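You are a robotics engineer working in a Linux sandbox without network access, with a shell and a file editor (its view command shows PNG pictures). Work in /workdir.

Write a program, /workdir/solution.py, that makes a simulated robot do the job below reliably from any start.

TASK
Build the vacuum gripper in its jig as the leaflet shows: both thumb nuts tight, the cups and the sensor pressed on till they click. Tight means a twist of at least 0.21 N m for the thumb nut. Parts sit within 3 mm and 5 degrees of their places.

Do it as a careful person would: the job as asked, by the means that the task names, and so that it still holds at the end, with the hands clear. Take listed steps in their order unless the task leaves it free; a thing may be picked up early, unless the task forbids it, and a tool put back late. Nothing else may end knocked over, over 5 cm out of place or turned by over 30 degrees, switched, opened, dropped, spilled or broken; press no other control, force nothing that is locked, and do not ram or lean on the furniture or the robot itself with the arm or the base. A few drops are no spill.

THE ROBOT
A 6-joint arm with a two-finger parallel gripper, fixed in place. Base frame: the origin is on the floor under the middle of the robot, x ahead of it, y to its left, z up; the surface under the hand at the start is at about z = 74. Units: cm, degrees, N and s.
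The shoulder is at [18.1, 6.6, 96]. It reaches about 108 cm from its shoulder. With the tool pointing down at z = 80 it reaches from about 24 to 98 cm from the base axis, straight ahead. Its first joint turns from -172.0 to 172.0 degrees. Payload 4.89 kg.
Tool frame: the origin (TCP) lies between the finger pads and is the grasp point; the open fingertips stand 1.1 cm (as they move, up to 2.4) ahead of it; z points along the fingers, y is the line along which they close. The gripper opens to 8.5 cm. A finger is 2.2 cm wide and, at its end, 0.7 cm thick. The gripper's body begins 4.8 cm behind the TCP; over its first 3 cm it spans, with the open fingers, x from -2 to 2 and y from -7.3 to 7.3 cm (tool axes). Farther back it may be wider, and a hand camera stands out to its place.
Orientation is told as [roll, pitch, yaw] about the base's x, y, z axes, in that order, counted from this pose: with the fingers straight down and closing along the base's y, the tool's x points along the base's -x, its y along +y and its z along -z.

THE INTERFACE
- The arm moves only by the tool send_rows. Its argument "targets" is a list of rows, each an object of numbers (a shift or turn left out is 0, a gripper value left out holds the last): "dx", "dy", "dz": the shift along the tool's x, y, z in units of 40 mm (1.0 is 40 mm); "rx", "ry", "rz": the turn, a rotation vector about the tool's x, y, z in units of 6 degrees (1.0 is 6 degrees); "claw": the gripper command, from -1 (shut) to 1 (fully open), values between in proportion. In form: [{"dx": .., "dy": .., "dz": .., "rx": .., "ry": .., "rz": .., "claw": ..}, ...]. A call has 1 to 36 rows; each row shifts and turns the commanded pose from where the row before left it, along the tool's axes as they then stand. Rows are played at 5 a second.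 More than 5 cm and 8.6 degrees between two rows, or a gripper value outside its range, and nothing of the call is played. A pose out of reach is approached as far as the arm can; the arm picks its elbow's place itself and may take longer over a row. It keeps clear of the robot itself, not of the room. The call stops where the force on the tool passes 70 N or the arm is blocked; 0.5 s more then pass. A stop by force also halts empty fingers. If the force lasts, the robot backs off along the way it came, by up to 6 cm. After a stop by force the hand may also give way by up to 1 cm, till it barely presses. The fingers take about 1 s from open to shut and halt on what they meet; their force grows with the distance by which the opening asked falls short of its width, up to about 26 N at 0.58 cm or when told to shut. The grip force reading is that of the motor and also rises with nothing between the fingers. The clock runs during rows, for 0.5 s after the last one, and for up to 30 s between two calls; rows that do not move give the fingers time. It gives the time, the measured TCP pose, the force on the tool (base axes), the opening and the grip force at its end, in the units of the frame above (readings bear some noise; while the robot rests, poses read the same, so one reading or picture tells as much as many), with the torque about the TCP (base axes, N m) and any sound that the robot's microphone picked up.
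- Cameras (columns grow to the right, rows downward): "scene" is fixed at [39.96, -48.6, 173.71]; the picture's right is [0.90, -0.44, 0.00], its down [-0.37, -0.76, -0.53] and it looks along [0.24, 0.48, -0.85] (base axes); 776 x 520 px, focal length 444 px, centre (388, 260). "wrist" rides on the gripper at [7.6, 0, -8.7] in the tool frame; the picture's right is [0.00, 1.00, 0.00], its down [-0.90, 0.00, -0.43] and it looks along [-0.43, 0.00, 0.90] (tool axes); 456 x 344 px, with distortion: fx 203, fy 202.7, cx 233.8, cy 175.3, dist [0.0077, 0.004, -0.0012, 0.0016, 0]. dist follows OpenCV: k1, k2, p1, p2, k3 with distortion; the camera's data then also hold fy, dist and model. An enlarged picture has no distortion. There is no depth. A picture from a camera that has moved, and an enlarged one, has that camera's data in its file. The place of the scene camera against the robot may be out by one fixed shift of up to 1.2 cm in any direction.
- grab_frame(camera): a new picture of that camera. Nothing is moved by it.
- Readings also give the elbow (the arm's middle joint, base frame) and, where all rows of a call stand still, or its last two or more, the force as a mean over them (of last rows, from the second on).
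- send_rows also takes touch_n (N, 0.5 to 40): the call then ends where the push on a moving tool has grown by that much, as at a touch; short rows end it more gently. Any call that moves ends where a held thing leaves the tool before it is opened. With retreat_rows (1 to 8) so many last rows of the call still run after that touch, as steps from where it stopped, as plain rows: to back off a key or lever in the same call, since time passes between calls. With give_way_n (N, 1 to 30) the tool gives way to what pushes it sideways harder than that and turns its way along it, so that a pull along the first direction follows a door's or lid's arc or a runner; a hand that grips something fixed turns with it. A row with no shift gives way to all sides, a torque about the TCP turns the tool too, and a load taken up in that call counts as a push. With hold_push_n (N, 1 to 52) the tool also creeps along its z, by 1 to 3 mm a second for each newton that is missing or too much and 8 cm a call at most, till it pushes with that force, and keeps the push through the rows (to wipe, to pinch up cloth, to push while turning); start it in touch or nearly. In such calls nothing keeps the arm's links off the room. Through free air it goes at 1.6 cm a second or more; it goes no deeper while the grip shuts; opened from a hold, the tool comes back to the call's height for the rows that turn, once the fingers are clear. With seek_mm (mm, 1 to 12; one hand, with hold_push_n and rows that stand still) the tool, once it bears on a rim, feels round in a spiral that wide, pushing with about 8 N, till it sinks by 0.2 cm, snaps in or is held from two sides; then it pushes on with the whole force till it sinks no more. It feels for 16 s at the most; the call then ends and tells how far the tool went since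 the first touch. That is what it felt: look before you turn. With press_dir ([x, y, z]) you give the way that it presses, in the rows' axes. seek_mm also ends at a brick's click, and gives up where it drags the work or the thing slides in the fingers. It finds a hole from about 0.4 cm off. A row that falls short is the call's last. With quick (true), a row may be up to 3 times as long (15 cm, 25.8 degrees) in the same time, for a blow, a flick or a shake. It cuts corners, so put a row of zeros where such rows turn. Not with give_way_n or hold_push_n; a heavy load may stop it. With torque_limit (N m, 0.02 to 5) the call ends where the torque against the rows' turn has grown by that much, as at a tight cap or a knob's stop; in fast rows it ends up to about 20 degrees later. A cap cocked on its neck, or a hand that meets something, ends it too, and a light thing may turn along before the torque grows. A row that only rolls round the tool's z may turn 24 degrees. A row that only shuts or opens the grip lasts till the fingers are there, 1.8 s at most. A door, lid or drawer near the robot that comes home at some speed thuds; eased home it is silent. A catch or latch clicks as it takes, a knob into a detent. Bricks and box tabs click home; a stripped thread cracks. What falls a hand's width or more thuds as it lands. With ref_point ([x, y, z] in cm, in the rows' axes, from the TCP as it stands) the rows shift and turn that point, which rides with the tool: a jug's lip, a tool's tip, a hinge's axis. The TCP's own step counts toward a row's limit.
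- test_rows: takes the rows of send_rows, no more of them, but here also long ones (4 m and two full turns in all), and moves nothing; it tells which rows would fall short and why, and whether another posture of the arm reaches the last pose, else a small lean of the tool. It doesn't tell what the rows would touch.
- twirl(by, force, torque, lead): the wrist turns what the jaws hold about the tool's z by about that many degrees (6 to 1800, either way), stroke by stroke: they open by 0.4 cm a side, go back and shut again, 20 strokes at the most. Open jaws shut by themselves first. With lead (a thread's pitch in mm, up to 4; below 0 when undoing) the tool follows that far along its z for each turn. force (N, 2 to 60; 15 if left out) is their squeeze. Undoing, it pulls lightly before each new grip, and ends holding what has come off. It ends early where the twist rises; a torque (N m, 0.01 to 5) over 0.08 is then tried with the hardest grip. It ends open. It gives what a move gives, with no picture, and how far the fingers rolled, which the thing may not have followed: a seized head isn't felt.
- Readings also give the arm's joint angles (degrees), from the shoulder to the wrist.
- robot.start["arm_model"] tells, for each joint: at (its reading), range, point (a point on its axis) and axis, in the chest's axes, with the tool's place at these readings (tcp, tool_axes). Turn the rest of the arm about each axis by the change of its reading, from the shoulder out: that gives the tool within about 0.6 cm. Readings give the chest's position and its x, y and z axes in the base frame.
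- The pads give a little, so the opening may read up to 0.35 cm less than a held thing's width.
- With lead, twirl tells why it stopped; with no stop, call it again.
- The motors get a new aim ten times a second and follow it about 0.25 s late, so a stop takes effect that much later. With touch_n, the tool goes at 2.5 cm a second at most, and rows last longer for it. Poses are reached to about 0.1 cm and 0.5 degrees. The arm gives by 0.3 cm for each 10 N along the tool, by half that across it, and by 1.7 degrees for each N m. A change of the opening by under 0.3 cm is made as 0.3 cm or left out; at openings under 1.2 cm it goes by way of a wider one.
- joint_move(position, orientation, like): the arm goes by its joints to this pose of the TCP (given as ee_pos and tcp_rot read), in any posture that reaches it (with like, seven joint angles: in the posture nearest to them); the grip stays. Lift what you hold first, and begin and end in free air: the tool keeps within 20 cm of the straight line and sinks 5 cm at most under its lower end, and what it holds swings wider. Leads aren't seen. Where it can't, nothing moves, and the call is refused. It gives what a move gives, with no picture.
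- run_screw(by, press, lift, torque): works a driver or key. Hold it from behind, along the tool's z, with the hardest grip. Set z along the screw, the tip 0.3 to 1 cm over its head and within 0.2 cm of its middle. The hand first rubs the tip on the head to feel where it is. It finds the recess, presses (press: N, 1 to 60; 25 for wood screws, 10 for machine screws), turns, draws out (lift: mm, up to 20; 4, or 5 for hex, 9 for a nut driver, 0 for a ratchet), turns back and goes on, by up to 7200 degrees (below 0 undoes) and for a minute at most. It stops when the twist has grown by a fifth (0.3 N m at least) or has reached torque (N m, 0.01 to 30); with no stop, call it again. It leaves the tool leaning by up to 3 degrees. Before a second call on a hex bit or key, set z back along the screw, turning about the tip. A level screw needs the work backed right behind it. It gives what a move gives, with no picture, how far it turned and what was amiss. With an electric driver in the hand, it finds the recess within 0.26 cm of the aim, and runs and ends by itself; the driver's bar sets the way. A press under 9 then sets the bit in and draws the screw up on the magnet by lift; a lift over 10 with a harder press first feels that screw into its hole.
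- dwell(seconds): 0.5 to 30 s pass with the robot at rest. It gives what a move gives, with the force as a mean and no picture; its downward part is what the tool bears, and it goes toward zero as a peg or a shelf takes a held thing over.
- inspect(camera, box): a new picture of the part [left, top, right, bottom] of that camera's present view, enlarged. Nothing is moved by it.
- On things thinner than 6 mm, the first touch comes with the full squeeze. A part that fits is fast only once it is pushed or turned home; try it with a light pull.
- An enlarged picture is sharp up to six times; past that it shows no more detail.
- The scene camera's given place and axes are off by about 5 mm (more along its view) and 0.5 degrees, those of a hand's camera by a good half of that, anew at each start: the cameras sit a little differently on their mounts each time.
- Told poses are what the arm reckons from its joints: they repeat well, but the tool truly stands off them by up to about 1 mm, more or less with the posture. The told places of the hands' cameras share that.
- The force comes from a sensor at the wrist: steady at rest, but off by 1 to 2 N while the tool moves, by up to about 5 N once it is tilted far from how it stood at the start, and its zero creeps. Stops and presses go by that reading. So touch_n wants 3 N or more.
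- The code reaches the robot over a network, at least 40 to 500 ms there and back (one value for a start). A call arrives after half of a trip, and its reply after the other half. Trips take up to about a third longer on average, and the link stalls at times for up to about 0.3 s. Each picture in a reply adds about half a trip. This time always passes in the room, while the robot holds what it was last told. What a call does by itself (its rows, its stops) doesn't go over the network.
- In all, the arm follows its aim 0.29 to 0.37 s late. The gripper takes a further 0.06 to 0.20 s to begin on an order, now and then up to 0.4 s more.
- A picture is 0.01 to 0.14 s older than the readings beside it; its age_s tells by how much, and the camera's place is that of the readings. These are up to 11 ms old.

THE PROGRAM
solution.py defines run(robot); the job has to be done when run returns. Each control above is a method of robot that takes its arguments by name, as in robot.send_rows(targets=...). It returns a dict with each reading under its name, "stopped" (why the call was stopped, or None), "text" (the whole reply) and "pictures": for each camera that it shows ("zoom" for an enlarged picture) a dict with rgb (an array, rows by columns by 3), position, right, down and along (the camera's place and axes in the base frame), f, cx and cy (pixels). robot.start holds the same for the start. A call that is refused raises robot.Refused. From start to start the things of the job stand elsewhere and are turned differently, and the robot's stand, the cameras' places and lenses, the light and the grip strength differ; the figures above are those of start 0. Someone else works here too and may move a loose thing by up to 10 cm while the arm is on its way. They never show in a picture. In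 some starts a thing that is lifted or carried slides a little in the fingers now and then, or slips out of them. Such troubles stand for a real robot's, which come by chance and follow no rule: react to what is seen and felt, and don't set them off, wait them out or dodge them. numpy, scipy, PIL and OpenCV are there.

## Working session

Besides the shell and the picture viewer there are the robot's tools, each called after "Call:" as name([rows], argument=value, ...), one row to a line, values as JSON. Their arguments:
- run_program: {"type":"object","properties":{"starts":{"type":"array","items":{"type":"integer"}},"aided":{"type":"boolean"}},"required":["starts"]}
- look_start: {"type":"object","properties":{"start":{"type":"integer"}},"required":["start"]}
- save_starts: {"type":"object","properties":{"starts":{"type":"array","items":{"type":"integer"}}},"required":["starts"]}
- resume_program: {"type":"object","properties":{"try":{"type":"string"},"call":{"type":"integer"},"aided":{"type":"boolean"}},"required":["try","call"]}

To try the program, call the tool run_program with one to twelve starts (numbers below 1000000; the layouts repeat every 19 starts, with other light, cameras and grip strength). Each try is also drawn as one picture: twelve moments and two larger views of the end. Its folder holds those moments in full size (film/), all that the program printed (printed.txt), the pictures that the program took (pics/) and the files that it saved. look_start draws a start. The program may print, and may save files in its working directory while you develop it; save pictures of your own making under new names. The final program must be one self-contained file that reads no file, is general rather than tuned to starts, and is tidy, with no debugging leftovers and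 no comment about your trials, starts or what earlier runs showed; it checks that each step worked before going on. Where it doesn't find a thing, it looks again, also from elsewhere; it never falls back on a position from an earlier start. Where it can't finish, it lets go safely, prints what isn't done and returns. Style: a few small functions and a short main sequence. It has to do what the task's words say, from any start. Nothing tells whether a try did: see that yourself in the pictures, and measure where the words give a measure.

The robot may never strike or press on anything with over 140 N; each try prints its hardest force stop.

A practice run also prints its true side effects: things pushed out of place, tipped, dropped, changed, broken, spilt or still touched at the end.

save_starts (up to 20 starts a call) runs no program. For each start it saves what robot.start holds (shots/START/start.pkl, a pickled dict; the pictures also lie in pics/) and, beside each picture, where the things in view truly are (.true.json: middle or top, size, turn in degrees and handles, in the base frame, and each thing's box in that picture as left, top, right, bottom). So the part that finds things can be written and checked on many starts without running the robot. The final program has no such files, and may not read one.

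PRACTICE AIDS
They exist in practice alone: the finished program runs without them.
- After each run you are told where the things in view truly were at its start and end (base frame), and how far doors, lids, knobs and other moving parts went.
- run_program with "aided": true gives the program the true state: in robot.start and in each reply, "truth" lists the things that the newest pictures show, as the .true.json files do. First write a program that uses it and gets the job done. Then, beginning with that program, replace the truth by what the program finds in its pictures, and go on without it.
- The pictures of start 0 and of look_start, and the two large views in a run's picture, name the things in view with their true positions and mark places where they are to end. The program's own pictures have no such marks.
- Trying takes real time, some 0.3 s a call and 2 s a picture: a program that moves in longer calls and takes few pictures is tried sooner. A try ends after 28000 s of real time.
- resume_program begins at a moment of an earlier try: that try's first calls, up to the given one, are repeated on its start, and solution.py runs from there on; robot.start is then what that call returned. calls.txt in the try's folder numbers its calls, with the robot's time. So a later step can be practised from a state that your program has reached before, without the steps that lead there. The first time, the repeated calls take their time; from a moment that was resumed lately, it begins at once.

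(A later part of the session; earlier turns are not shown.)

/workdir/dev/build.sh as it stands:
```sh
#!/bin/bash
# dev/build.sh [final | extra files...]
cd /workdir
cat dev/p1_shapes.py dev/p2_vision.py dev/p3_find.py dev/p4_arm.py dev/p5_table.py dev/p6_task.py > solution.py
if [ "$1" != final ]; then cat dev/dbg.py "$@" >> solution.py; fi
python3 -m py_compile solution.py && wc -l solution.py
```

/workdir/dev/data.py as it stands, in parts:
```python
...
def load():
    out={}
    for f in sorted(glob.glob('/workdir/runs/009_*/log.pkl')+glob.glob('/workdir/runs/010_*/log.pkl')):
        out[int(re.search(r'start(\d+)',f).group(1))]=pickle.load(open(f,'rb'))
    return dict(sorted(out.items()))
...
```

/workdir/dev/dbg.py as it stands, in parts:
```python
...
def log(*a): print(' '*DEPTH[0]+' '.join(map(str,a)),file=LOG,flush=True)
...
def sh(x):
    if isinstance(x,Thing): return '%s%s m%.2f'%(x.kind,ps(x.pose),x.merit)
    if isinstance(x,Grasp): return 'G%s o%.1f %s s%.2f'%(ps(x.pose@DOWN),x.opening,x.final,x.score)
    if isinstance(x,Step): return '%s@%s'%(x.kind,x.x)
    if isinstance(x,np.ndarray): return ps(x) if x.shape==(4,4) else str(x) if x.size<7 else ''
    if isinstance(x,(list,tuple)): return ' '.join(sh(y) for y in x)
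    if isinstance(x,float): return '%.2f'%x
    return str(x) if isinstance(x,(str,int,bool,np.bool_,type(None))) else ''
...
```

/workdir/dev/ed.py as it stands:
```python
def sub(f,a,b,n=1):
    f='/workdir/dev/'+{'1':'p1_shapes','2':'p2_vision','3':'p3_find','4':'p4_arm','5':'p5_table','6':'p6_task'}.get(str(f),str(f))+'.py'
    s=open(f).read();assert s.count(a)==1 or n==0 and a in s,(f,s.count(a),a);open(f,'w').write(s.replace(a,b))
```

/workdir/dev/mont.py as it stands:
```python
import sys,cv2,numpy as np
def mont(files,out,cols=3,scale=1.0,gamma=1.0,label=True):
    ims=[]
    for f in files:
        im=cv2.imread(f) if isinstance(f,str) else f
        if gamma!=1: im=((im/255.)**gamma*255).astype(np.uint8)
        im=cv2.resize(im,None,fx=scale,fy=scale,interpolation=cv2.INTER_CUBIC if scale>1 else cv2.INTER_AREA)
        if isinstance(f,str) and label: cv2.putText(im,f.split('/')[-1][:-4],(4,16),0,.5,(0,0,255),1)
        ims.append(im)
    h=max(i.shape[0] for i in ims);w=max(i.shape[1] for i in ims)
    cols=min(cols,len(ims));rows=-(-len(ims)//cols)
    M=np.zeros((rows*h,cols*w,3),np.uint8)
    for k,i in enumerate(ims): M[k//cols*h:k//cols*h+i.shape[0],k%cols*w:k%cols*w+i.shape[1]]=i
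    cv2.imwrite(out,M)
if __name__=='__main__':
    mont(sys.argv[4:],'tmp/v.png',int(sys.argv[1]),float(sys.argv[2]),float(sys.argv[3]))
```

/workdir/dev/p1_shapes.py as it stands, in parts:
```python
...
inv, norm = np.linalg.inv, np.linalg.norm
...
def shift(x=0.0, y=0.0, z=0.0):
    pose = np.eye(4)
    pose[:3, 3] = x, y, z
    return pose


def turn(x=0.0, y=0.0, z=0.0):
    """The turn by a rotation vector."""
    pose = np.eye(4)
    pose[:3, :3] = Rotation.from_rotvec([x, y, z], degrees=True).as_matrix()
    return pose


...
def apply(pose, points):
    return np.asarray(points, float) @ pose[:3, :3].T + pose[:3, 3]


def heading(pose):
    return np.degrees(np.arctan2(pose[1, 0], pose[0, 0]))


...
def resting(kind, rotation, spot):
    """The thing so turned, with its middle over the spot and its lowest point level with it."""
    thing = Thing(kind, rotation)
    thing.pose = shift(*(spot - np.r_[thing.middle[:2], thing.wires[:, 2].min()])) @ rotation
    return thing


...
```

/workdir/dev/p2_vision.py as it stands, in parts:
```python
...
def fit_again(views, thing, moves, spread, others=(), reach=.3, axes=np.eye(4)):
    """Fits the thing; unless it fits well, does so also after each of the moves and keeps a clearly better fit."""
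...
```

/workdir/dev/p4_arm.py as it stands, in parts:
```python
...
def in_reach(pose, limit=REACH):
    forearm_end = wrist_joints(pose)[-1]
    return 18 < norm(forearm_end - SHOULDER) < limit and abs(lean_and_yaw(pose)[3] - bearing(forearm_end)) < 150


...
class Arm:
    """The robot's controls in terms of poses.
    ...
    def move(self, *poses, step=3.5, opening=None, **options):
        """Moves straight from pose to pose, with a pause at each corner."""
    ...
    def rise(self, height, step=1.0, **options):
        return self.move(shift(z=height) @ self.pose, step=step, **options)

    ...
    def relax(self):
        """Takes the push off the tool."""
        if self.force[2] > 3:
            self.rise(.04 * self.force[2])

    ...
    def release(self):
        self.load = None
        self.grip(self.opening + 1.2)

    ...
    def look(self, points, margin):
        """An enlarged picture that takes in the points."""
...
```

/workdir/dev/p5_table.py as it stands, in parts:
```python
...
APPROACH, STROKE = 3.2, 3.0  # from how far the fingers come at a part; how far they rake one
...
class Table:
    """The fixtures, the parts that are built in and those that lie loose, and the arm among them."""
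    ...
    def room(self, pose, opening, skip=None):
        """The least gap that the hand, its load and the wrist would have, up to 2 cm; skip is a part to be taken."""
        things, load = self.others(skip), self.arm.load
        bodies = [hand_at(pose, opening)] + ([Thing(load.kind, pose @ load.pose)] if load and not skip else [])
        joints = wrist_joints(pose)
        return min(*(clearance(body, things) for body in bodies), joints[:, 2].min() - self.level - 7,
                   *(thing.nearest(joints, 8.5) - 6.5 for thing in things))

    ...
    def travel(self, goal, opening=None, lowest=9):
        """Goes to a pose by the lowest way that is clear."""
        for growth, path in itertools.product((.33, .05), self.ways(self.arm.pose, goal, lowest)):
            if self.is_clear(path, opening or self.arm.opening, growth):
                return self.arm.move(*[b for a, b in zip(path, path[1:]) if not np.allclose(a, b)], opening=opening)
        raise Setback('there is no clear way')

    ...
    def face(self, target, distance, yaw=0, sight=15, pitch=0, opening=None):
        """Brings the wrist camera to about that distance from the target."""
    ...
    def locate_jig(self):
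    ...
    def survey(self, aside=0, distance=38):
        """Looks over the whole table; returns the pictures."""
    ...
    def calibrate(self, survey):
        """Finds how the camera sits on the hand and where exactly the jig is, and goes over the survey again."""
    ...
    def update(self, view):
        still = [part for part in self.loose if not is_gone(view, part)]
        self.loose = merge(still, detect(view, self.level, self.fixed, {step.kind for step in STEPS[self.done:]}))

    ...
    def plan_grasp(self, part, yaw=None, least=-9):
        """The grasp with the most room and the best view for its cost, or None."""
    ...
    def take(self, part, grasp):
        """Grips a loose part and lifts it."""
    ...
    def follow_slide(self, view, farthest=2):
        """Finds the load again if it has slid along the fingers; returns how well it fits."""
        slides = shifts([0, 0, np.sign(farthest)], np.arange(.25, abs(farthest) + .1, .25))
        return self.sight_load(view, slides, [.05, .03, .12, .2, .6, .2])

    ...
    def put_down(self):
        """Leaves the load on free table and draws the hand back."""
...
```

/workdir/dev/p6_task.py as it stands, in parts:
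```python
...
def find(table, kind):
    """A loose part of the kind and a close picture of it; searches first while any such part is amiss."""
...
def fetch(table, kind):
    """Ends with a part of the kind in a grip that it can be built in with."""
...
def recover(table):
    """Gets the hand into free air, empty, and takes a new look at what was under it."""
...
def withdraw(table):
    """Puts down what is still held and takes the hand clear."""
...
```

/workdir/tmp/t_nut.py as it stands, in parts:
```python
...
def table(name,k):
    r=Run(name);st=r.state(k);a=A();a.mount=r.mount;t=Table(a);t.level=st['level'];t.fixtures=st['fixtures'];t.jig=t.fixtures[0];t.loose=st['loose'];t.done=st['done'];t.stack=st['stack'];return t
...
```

```bash
cd /workdir && python3 - <<'E'
import sys;sys.path.insert(0,'dev')
from ed import sub
sub(6,'''    for _ in range(3):
        arm.rise(end''','''    for _ in range(6):
        arm.rise(end''')
sub(5,'''        """Fits the load's pose in the fingers; returns how well it fits."""
        held = self.arm.held
        share = fit_again([view], held, moves, spread, self.fixed, .2, self.arm.pose)
        self.arm.load.pose = inv(self.arm.pose) @ held.pose
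        return share
''','''        """Fits the load's pose in the fingers; False if it does not show where it could be."""
        held = self.arm.held
        seen = fit_again([view], held, moves, spread, self.fixed, .2, self.arm.pose) > .35
        if seen:
            self.arm.load.pose = inv(self.arm.pose) @ held.pose
        return seen
''')
sub(5,'''"""Finds the load again if it has slid along the fingers; returns how well it fits."""''','''"""Finds the load again if it has slid along the fingers; False if it cannot."""''')
sub(6,"if table.follow_slide(view) < .35 or","if not table.follow_slide(view) or")
E
cat dev/drop2.py; python3 dev/mont.py 2 1.4 1 runs/039_start1008/pics/0{06,08}_zoom.png; ls runs/039_start1008/pics | head -30
```

```text
# ======== DEV ONLY: practice drops
import random
DROP=dict(phase=None,now=None,kinds=KINDS,left=0)
RNG=[None];TRUTH=[[]]
NAMES=dict(flange='flange',gasket='gasket',manifold='manifold',ejector='ejector',filter='filter',beam='beam',stem='stem',keeper='keeper',nut='nut',cup='suction cup',sensor='sensor')
_carry=Table.carry
def carry(self,goal):
    _carry(self,goal);arm=self.arm;r=RNG[0]
    if DROP['left']:
        for _ in range(50):
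            g=self.stack@shift(r.uniform(-2,2),r.choice([-1,-1,1,1,1])*r.uniform(2.2,4),r.uniform(-4,0))@inv(self.stack)@goal
            if in_reach(g) and self.room(g,arm.opening+1.5)>.3 and self.is_clear([goal,g],arm.opening,.05): break
        else: g=goal
        arm.move(g);kind=arm.load.kind;arm.release();DROP['left']-=1;log('DROPPED',kind,ps(arm.pose@DOWN))
        arm.rise(2);arm.grip(0);DROP['kind']=kind;raise Setback('test drop')
Table.carry=carry
def choose(): pass
_do2=do
def do(table,step):
    if not RNG[0]:
        RNG[0]=random.Random(SEED+int(table.jig.pose[0,3]*1000))
        insp=table.arm.robot.inspect
        class R:
            def __init__(s,r): s.r=r
            def __getattr__(s,n): return getattr(s.r,n)
            def inspect(s,**k):
                o=s.r.inspect(**k);TRUTH[0]=o.get('truth') or [];return o
        table.arm.robot=R(table.arm.robot)
    if table.done>=STOP: raise Defeat('test over')
    DROP['left']=TIMES*(step.kind in DROP['kinds']);DROP['kind']=None;choose()
    try: _do2(table,step);log('RESULT ok',sh(step),DROP['left'])
    except Defeat as e:
        log('RESULT FAILED',sh(step),e)
        if not is_round(step.kind): raise
        withdraw(table)
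_upd2=Table.update
def update(self,view):
    _upd2(self,view)
    if DROP.get('kind'):
        t=[(x['centre'],x['tilt'],x['yaw']) for x in TRUTH[0] if NAMES[DROP['kind']] in x['name']]
        if t: log('truth',DROP['kind'],t)
Table.update=update
if QUICK_NUT:
    _sd=screw_down
    def screw_down(table,nut):
        r=table.arm.robot
        class Q:
            def __getattr__(s,n): return getattr(r,n)
            def twirl(s,**k):
                o=dict(r.twirl(**dict(k,by=400)));log('keys',[k for k in o if k not in SKIP]);o['text']+='\ntorque asked for';o['fingers rolled']=2200;return o
        table.arm.robot=Q()
        try: return _sd(table,nut)
        finally: table.arm.robot=r
000_scene.json
000_scene.png
000_wrist.json
000_wrist.png
003_zoom.json
003_zoom.png
006_zoom.json
006_zoom.png
008_zoom.json
008_zoom.png
010_zoom.json
010_zoom.png
013_zoom.json
013_zoom.png
015_zoom.json
015_zoom.png
018_zoom.json
018_zoom.png
020_zoom.json
020_zoom.png
023_zoom.json
023_zoom.png
026_zoom.json
026_zoom.png
028_zoom.json
028_zoom.png
031_zoom.json
031_zoom.png
033_zoom.json
033_zoom.png
```

```bash
cd /workdir && cat > dev/place.py <<'E'

# ======== DEV ONLY: parts put on fixtures
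import random
def run(robot):
    table=Table(Arm(robot));arm=table.arm
    table.locate_jig();table.calibrate(table.survey())
    pickle.dump(dict(call=NC[0],corr=arm.correction,mount=arm.mount,level=table.level,stack=table.stack,done=0,**{k:[(t.kind,t.pose,t.merit) for t in getattr(table,k)] for k in('fixtures','loose')}),open('state00.pkl','wb'))
    r=random.Random(int(table.jig.pose[0,3]*1000))
    for kind,x,y,z,lean in SCENES(r):
        try:
            fetch(table,kind)
            opts=[]
            for yaw in range(0,360,15):
                p=resting(kind,turn(z=yaw)@turn(y=lean)@turn(z=-heading(arm.held.pose))@shift(*-arm.held.pose[:3,3])@arm.held.pose,apply(table.jig.pose,[x,y,z]))
                g=p.pose@inv(arm.load.pose)
                if in_reach(g): opts.append((table.room(g,arm.opening+1.2,table),yaw,g))
            _,_,g=max(opts,key=lambda o:o[:2])
            table.travel(shift(z=2)@g);arm.move(shift(z=-.8)@g,step=.3,touch_n=4);part=arm.held;arm.relax();arm.release();arm.move(arm.pose@shift(z=-APPROACH),step=1.5)
            log('PLACED',kind,x,y,z,lean,sh(part))
            table.loose=[p for p in table.loose if p.kind!=kind or norm(p.middle-part.middle)>3]
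            table.survey()
            try: got,_=find(table,kind);log('RESULT found',sh(got),'off %.2f'%norm(got.middle-part.middle))
            except Defeat as e:
                log('RESULT FAILED',kind,x,y,z,lean)
                for yaw,pitch in((0,0),(0,35),(0,-20),(90,20)): table.face(part.middle,22,yaw,pitch=pitch);table.update(arm.look(part.corners,4))
                if lean: break
                part.merit=2;table.loose.append(part);g=table.plan_grasp(part);table.take(part,g);table.put_down()
        except (Setback,Defeat) as e:
            log('HARNESS',repr(e))
            try: recover(table)
            except Setback: pass
    try: fetch(table,kind);table.put_down();log('RESULT last fetched')
    except (Setback,Defeat) as e: log('RESULT last FAILED',repr(e))
    withdraw(table)
E
cat > tmp/cfg.py <<'E'

def SCENES(r):
    s=lambda:r.choice([-1,1])
    return [('filter',-29.6,3.7,1.2,0),('filter',-27.5+r.uniform(-5,5),-3.4,1.2,0),('filter',s()*r.uniform(8,13),s()*r.uniform(3.2,4.5),.84,0),('filter',s()*r.uniform(8,12),s()*3.6,.84,45)]
E
dev/build.sh tmp/cfg.py dev/place.py
```

```text
1753 solution.py
```

Call:
run_program(starts=[3,5,1015,1013], aided=true)

```text
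start 3: the program ran to its end; ended at 1071 s after 487 calls; force stops 0; side effects: none; picture: runs/040_start3/film.png
truly, at the start (base frame, cm): arm flange middle [77.7, 42.9, 78.5], turned 19.0 degrees; flat gasket middle [68.0, 28.5, 75.2], turned -90.0 degrees; vacuum manifold middle [44.7, 11.3, 75.3], turned -110.0 degrees; gripper beam middle [91.9, 21.5, 74.6], turned -106.0 degrees; keeper strip middle [83.6, -28.2, 75.3], turned -81.0 degrees; ejector cartridge middle [52.9, -9.1, 75.6], turned -90.0 degrees; filter cartridge middle [61.8, -45.6, 75.6], turned 84.0 degrees; ejector cartridge middle [55.6, -35.1, 75.6], turned -120.0 degrees; cup stem middle [73.9, -55.5, 76.2], turned 96.0 degrees; cup stem middle [57.7, -47.5, 76.2], turned 133.0 degrees; cup stem middle [72.1, -41.6, 76.2], turned -80.0 degrees; cup stem middle [57.0, -30.0, 76.2], turned -18.0 degrees; thumb nut middle [62.4, 0.5, 74.7], turned -109.0 degrees; thumb nut middle [52.7, 1.7, 74.7], turned -126.0 degrees; suction cup middle [44.5, -33.7, 75.2], turned -70.0 degrees; suction cup middle [60.1, -17.8, 75.2], turned -24.0 degrees
truly, at the end (base frame, cm): arm flange middle [77.7, 42.9, 78.5], turned 19.0 degrees; flat gasket middle [68.0, 28.5, 75.2], turned -90.0 degrees; vacuum manifold middle [44.7, 11.3, 75.3], turned -110.0 degrees; gripper beam middle [91.9, 21.5, 74.6], turned -106.0 degrees; keeper strip middle [83.6, -28.2, 75.3], turned -81.0 degrees; ejector cartridge middle [52.9, -9.1, 75.6], turned -90.0 degrees; filter cartridge middle [68.0, -17.2, 75.4], turned -57.0 degrees; ejector cartridge middle [55.6, -35.1, 75.6], turned -120.0 degrees; cup stem middle [73.9, -55.5, 76.2], turned 96.0 degrees; cup stem middle [72.1, -41.6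, 76.2], turned -80.0 degrees; cup stem middle [57.0, -30.0, 76.2], turned -18.0 degrees; thumb nut middle [62.4, 0.5, 74.7], turned -109.0 degrees; thumb nut middle [52.7, 1.7, 74.7], turned -126.0 degrees; suction cup middle [60.1, -17.8, 75.2], turned -24.0 degrees; suction cup middle [64.3, -8.9, 75.2], turned 9.0 degrees; suction cup middle [57.4, -24.6, 75.2], turned -165.0 degrees

start 5: the program ran to its end; ended at 1257 s after 491 calls; force stops 0; side effects: none; picture: runs/040_start5/film.png
truly, at the start (base frame, cm): arm flange middle [83.9, 52.2, 78.5], turned 127.0 degrees; flat gasket middle [72.9, 48.1, 75.2], turned -85.0 degrees; vacuum manifold middle [89.2, 41.5, 75.3], turned 171.0 degrees; gripper beam middle [88.9, 20.6, 74.6], turned -83.0 degrees; keeper strip middle [88.0, -8.5, 75.3], turned -90.0 degrees; ejector cartridge middle [99.0, -14.1, 75.6], turned -32.0 degrees; filter cartridge middle [63.7, 14.7, 75.6], turned -76.0 degrees; ejector cartridge middle [70.5, -5.0, 75.6], turned -16.0 degrees; cup stem middle [76.9, -22.2, 76.2], turned -21.0 degrees; cup stem middle [92.9, -15.4, 76.2], turned 10.0 degrees; cup stem middle [77.1, -13.5, 76.2], turned -51.0 degrees; cup stem middle [53.2, -3.8, 76.2], turned 37.0 degrees; thumb nut middle [66.6, 20.9, 74.7], turned -161.0 degrees; thumb nut middle [58.8, 31.2, 74.7], turned -28.0 degrees; suction cup middle [64.1, 2.4, 75.2], turned 43.0 degrees; suction cup middle [50.5, -17.2, 75.2], turned 107.0 degrees
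truly, at the end (base frame, cm): arm flange middle [83.9, 52.2, 78.5], turned 127.0 degrees; flat gasket middle [72.9, 48.1, 75.2], turned -85.0 degrees; vacuum manifold middle [89.2, 41.5, 75.3], turned 171.0 degrees; gripper beam middle [88.9, 20.6, 74.6], turned -83.0 degrees; keeper strip middle [88.0, -8.5, 75.3], turned -90.0 degrees; ejector cartridge middle [99.0, -14.1, 75.6], turned -32.0 degrees; filter cartridge middle [80.4, 0.2, 75.4], turned -154.0 degrees; ejector cartridge middle [70.5, -5.0, 75.6], turned -16.0 degrees; cup stem middle [76.9, -22.2, 76.2], turned -21.0 degrees; cup stem middle [92.9, -15.4, 76.2], turned 10.0 degrees; cup stem middle [77.1, -13.5, 76.2], turned -51.0 degrees; cup stem middle [53.2, -3.8, 76.2], turned 37.0 degrees; thumb nut middle [66.6, 20.9, 74.7], turned -161.0 degrees; thumb nut middle [58.8, 31.2, 74.7], turned -28.0 degrees; suction cup middle [64.1, 2.4, 75.2], turned 43.0 degrees; suction cup middle [50.5, -17.2, 75.2], turned 107.0 degrees

start 1015: the program ran to its end; ended at 1262 s after 495 calls; force stops 0; side effects: none; picture: runs/040_start1015/film.png
truly, at the start (base frame, cm): arm flange middle [59.7, 17.5, 78.5], turned 34.0 degrees; flat gasket middle [67.6, 29.3, 75.2], turned -90.0 degrees; vacuum manifold middle [58.3, -11.1, 75.3], turned 95.0 degrees; gripper beam middle [85.4, 7.3, 74.6], turned 86.0 degrees; keeper strip middle [84.1, -28.6, 75.3], turned -93.0 degrees; ejector cartridge middle [49.7, -41.8, 75.6], turned -38.0 degrees; filter cartridge middle [57.7, -21.6, 75.6], turned -67.0 degrees; ejector cartridge middle [52.4, -15.1, 75.6], turned 21.0 degrees; cup stem middle [50.1, -3.5, 76.2], turned -71.0 degrees; cup stem middle [84.4, -11.4,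 76.2], turned 18.0 degrees; cup stem middle [49.2, -20.5, 76.2], turned -86.0 degrees; cup stem middle [55.2, -37.2, 76.2], turned 46.0 degrees; thumb nut middle [60.5, 8.6, 74.7], turned 94.0 degrees; thumb nut middle [94.3, 32.1, 74.7], turned 79.0 degrees; suction cup middle [73.4, -53.0, 75.2], turned -11.0 degrees; suction cup middle [72.1, -48.1, 75.2], turned 179.0 degrees
truly, at the end (base frame, cm): arm flange middle [59.7, 17.5, 78.5], turned 34.0 degrees; vacuum manifold middle [58.3, -11.1, 75.3], turned 95.0 degrees; gripper beam middle [85.4, 7.3, 74.6], turned 86.0 degrees; keeper strip middle [84.1, -28.6, 75.3], turned -93.0 degrees; ejector cartridge middle [49.7, -41.8, 75.6], turned -38.0 degrees; filter cartridge middle [68.0, 3.5, 75.4], turned 108.0 degrees; ejector cartridge middle [52.4, -15.1, 75.6], turned 21.0 degrees; cup stem middle [50.1, -3.5, 76.2], turned -71.0 degrees; cup stem middle [84.4, -11.4, 76.2], turned 18.0 degrees; cup stem middle [49.2, -20.5, 76.2], turned -86.0 degrees; cup stem middle [55.2, -37.2, 76.2], turned 46.0 degrees; thumb nut middle [60.5, 8.6, 74.7], turned 94.0 degrees; suction cup middle [73.4, -53.0, 75.2], turned -11.0 degrees; suction cup middle [72.1, -48.1, 75.2], turned 179.0 degrees; suction cup middle [90.9, -43.9, 75.2], turned 136.0 degrees; suction cup middle [71.2, -23.4, 75.2], turned 28.0 degrees

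start 1013: the program ran to its end; ended at 1095 s after 491 calls; force stops 0; side effects: none; picture: runs/040_start1013/film.png
truly, at the start (base frame, cm): arm flange middle [72.8, 8.6, 78.5], turned -119.0 degrees; flat gasket middle [78.0, 33.5, 75.2], turned -90.0 degrees; vacuum manifold middle [68.6, 20.8, 75.3], turned 145.0 degrees; gripper beam middle [89.5, 18.3, 74.6], turned -78.0 degrees; keeper strip middle [94.9, -23.8, 75.3], turned -96.0 degrees; ejector cartridge middle [69.2, -12.0, 75.6], turned 103.0 degrees; filter cartridge middle [64.5, -24.7, 75.6], turned 31.0 degrees; ejector cartridge middle [59.8, -21.2, 75.6], turned 25.0 degrees; cup stem middle [75.9, -28.9, 76.2], turned 15.0 degrees; cup stem middle [71.1, -20.2, 76.2], turned 166.0 degrees; cup stem middle [62.3, -13.3, 76.2], turned 154.0 degrees; cup stem middle [79.3, -43.6, 76.2], turned -162.0 degrees; thumb nut middle [81.0, 46.9, 74.7], turned 79.0 degrees; thumb nut middle [79.1, 22.7, 74.7], turned -45.0 degrees; suction cup middle [64.9, -6.3, 75.2], turned -135.0 degrees; suction cup middle [64.3, -0.7, 75.2], turned -78.0 degrees
truly, at the end (base frame, cm): arm flange middle [72.8, 8.6, 78.5], turned -119.0 degrees; flat gasket middle [78.0, 33.5, 75.2], turned -90.0 degrees; vacuum manifold middle [68.6, 20.8, 75.3], turned 145.0 degrees; gripper beam middle [89.5, 18.3, 74.6], turned -78.0 degrees; keeper strip middle [94.9, -23.8, 75.3], turned -96.0 degrees; ejector cartridge middle [69.2, -12.0, 75.6], turned 103.0 degrees; filter cartridge middle [78.1, -11.3, 75.4], turned 120.0 degrees; ejector cartridge middle [59.8, -21.2, 75.6], turned 25.0 degrees; cup stem middle [75.9, -28.9, 76.2], turned 15.0 degrees; cup stem middle [71.1, -20.2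, 76.2], turned 166.0 degrees; cup stem middle [62.3, -13.3, 76.2], turned 154.0 degrees; cup stem middle [79.3, -43.6, 76.2], turned -162.0 degrees; thumb nut middle [81.0, 46.9, 74.7], turned 79.0 degrees; thumb nut middle [79.1, 22.7, 74.7], turned -45.0 degrees; suction cup middle [64.9, -6.3, 75.2], turned -135.0 degrees; suction cup middle [88.4, -43.2, 75.2], turned -60.0 degrees
```

```bash
cd /workdir; ls; wc -l dev/p*.py
```

```text
__pycache__
bak
dev
log.txt
pics
runs
shots
solution.py
start0
tmp
  270 dev/p1_shapes.py
  167 dev/p2_vision.py
  271 dev/p3_find.py
  170 dev/p4_arm.py
  430 dev/p5_table.py
  325 dev/p6_task.py
   34 dev/place.py
 1667 total
```

```bash
cd /workdir; grep -E "PLACED|RESULT|HARNESS" runs/040_start*/log.txt | cut -c1-300; cat dev/build.sh; cat dev/sum.sh
```

```text
runs/040_start1013/log.txt:PLACED filter -29.6 3.7 1.2 0 filter(78.28 -32.56 74.49|-0.2 -0.1 -29.8) m0.00
runs/040_start1013/log.txt:RESULT FAILED filter -29.6 3.7 1.2 0
runs/040_start1013/log.txt:PLACED filter -30.694115113704438 -3.4 1.2 0 filter(85.28 -33.62 75.31|-0.1 -0.3 -15.2) m0.00
runs/040_start1013/log.txt:RESULT FAILED filter -30.694115113704438 -3.4 1.2 0
runs/040_start1013/log.txt:PLACED filter -12.738428416817111 -3.9297302643547063 0.84 0 filter(85.91 -15.71 74.91|-0.2 -0.2 -30.2) m0.00
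runs/040_start1013/log.txt:RESULT FAILED filter -12.738428416817111 -3.9297302643547063 0.84 0
runs/040_start1013/log.txt:PLACED filter -8.467261155092949 3.6 0.84 45 filter(79.32 -10.79 75.25|-0.4 45.0 -150.1) m0.00
runs/040_start1013/log.txt:RESULT FAILED filter -8.467261155092949 3.6 0.84 45
runs/040_start1013/log.txt:RESULT last FAILED Defeat('no filter is to be found')
runs/040_start1015/log.txt:PLACED filter -29.6 3.7 1.2 0 filter(68.40 -37.55 74.36|0.4 0.2 -14.8) m0.00
runs/040_start1015/log.txt:RESULT FAILED filter -29.6 3.7 1.2 0
runs/040_start1015/log.txt:PLACED filter -28.332695978000082 -3.4 1.2 0 filter(75.58 -36.33 75.19|-0.0 -0.0 -14.8) m0.00
runs/040_start1015/log.txt:RESULT FAILED filter -28.332695978000082 -3.4 1.2 0
runs/040_start1015/log.txt:PLACED filter 10.655711082915827 -4.19385666444192 0.84 0 filter(76.28 2.66 74.81|0.0 -0.3 -0.0) m0.00
runs/040_start1015/log.txt:RESULT FAILED filter 10.655711082915827 -4.19385666444192 0.84 0
runs/040_start1015/log.txt:PLACED filter 11.747661702516348 3.6 0.84 45 filter(69.40 4.02 75.18|-0.4 44.8 -164.9) m0.00
runs/040_start1015/log.txt:RESULT FAILED filter 11.747661702516348 3.6 0.84 45
runs/040_start1015/log.txt:RESULT last FAILED Defeat('no filter is to be found')
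runs/040_start3/log.txt:PLACED filter -29.6 3.7 1.2 0 filter(68.48 -37.55 74.43|-0.5 0.1 -15.0) m0.00
runs/040_start3/log.txt:RESULT FAILED filter -29.6 3.7 1.2 0
runs/040_start3/log.txt:PLACED filter -32.44460274797251 -3.4 1.2 0 filter(75.61 -40.37 75.18|-0.3 -0.1 14.9) m0.00
runs/040_start3/log.txt:RESULT FAILED filter -32.44460274797251 -3.4 1.2 0
runs/040_start3/log.txt:PLACED filter 10.192618140070783 -4.052197868549329 0.84 0 filter(76.06 2.36 74.77|0.3 -0.0 -0.0) m0.00
runs/040_start3/log.txt:RESULT FAILED filter 10.192618140070783 -4.052197868549329 0.84 0
runs/040_start3/log.txt:PLACED filter -8.783633303645727 3.6 0.84 45 filter(69.39 -16.20 75.18|-0.2 44.8 -150.0) m0.00
runs/040_start3/log.txt:RESULT FAILED filter -8.783633303645727 3.6 0.84 45
runs/040_start3/log.txt:RESULT last FAILED Defeat('no filter is to be found')
runs/040_start5/log.txt:PLACED filter -29.6 3.7 1.2 0 filter(73.25 -17.54 74.30|0.8 -0.0 -14.9) m0.00
runs/040_start5/log.txt:RESULT FAILED filter -29.6 3.7 1.2 0
runs/040_start5/log.txt:PLACED filter -28.669365502935264 -3.4 1.2 0 filter(80.31 -16.68 75.11|0.2 -0.2 -15.4) m0.00
runs/040_start5/log.txt:RESULT FAILED filter -28.669365502935264 -3.4 1.2 0
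runs/040_start5/log.txt:PLACED filter 9.89915410141559 -3.3466319055696045 0.84 0 filter(80.35 21.85 74.72|0.3 0.1 -0.0) m0.00
runs/040_start5/log.txt:RESULT FAILED filter 9.89915410141559 -3.3466319055696045 0.84 0
runs/040_start5/log.txt:PLACED filter -11.233158886352632 -3.6 0.84 45 filter(80.04 1.73 75.08|0.4 45.1 -59.9) m0.00
runs/040_start5/log.txt:RESULT FAILED filter -11.233158886352632 -3.6 0.84 45
runs/040_start5/log.txt:RESULT last FAILED Defeat('no filter is to be found')
#!/bin/bash
# dev/build.sh [final | extra files...]
cd /workdir
cat dev/p1_shapes.py dev/p2_vision.py dev/p3_find.py dev/p4_arm.py dev/p5_table.py dev/p6_task.py > solution.py
if [ "$1" != final ]; then cat dev/dbg.py "$@" >> solution.py; fi
python3 -m py_compile solution.py && wc -l solution.py
#!/bin/bash
# dev/sum.sh 012 -> setbacks with context
for d in /workdir/runs/$1_*; do echo "== $(basename $d) $(grep -c 'since the first touch' $d/log.txt) seeks; $(grep '^> do' $d/log.txt | tail -1)"; grep -n -B${2:-1} -E '!!|< is_home False' $d/log.txt | cut -c1-${3:-170} | head -${4:-24}; done
```

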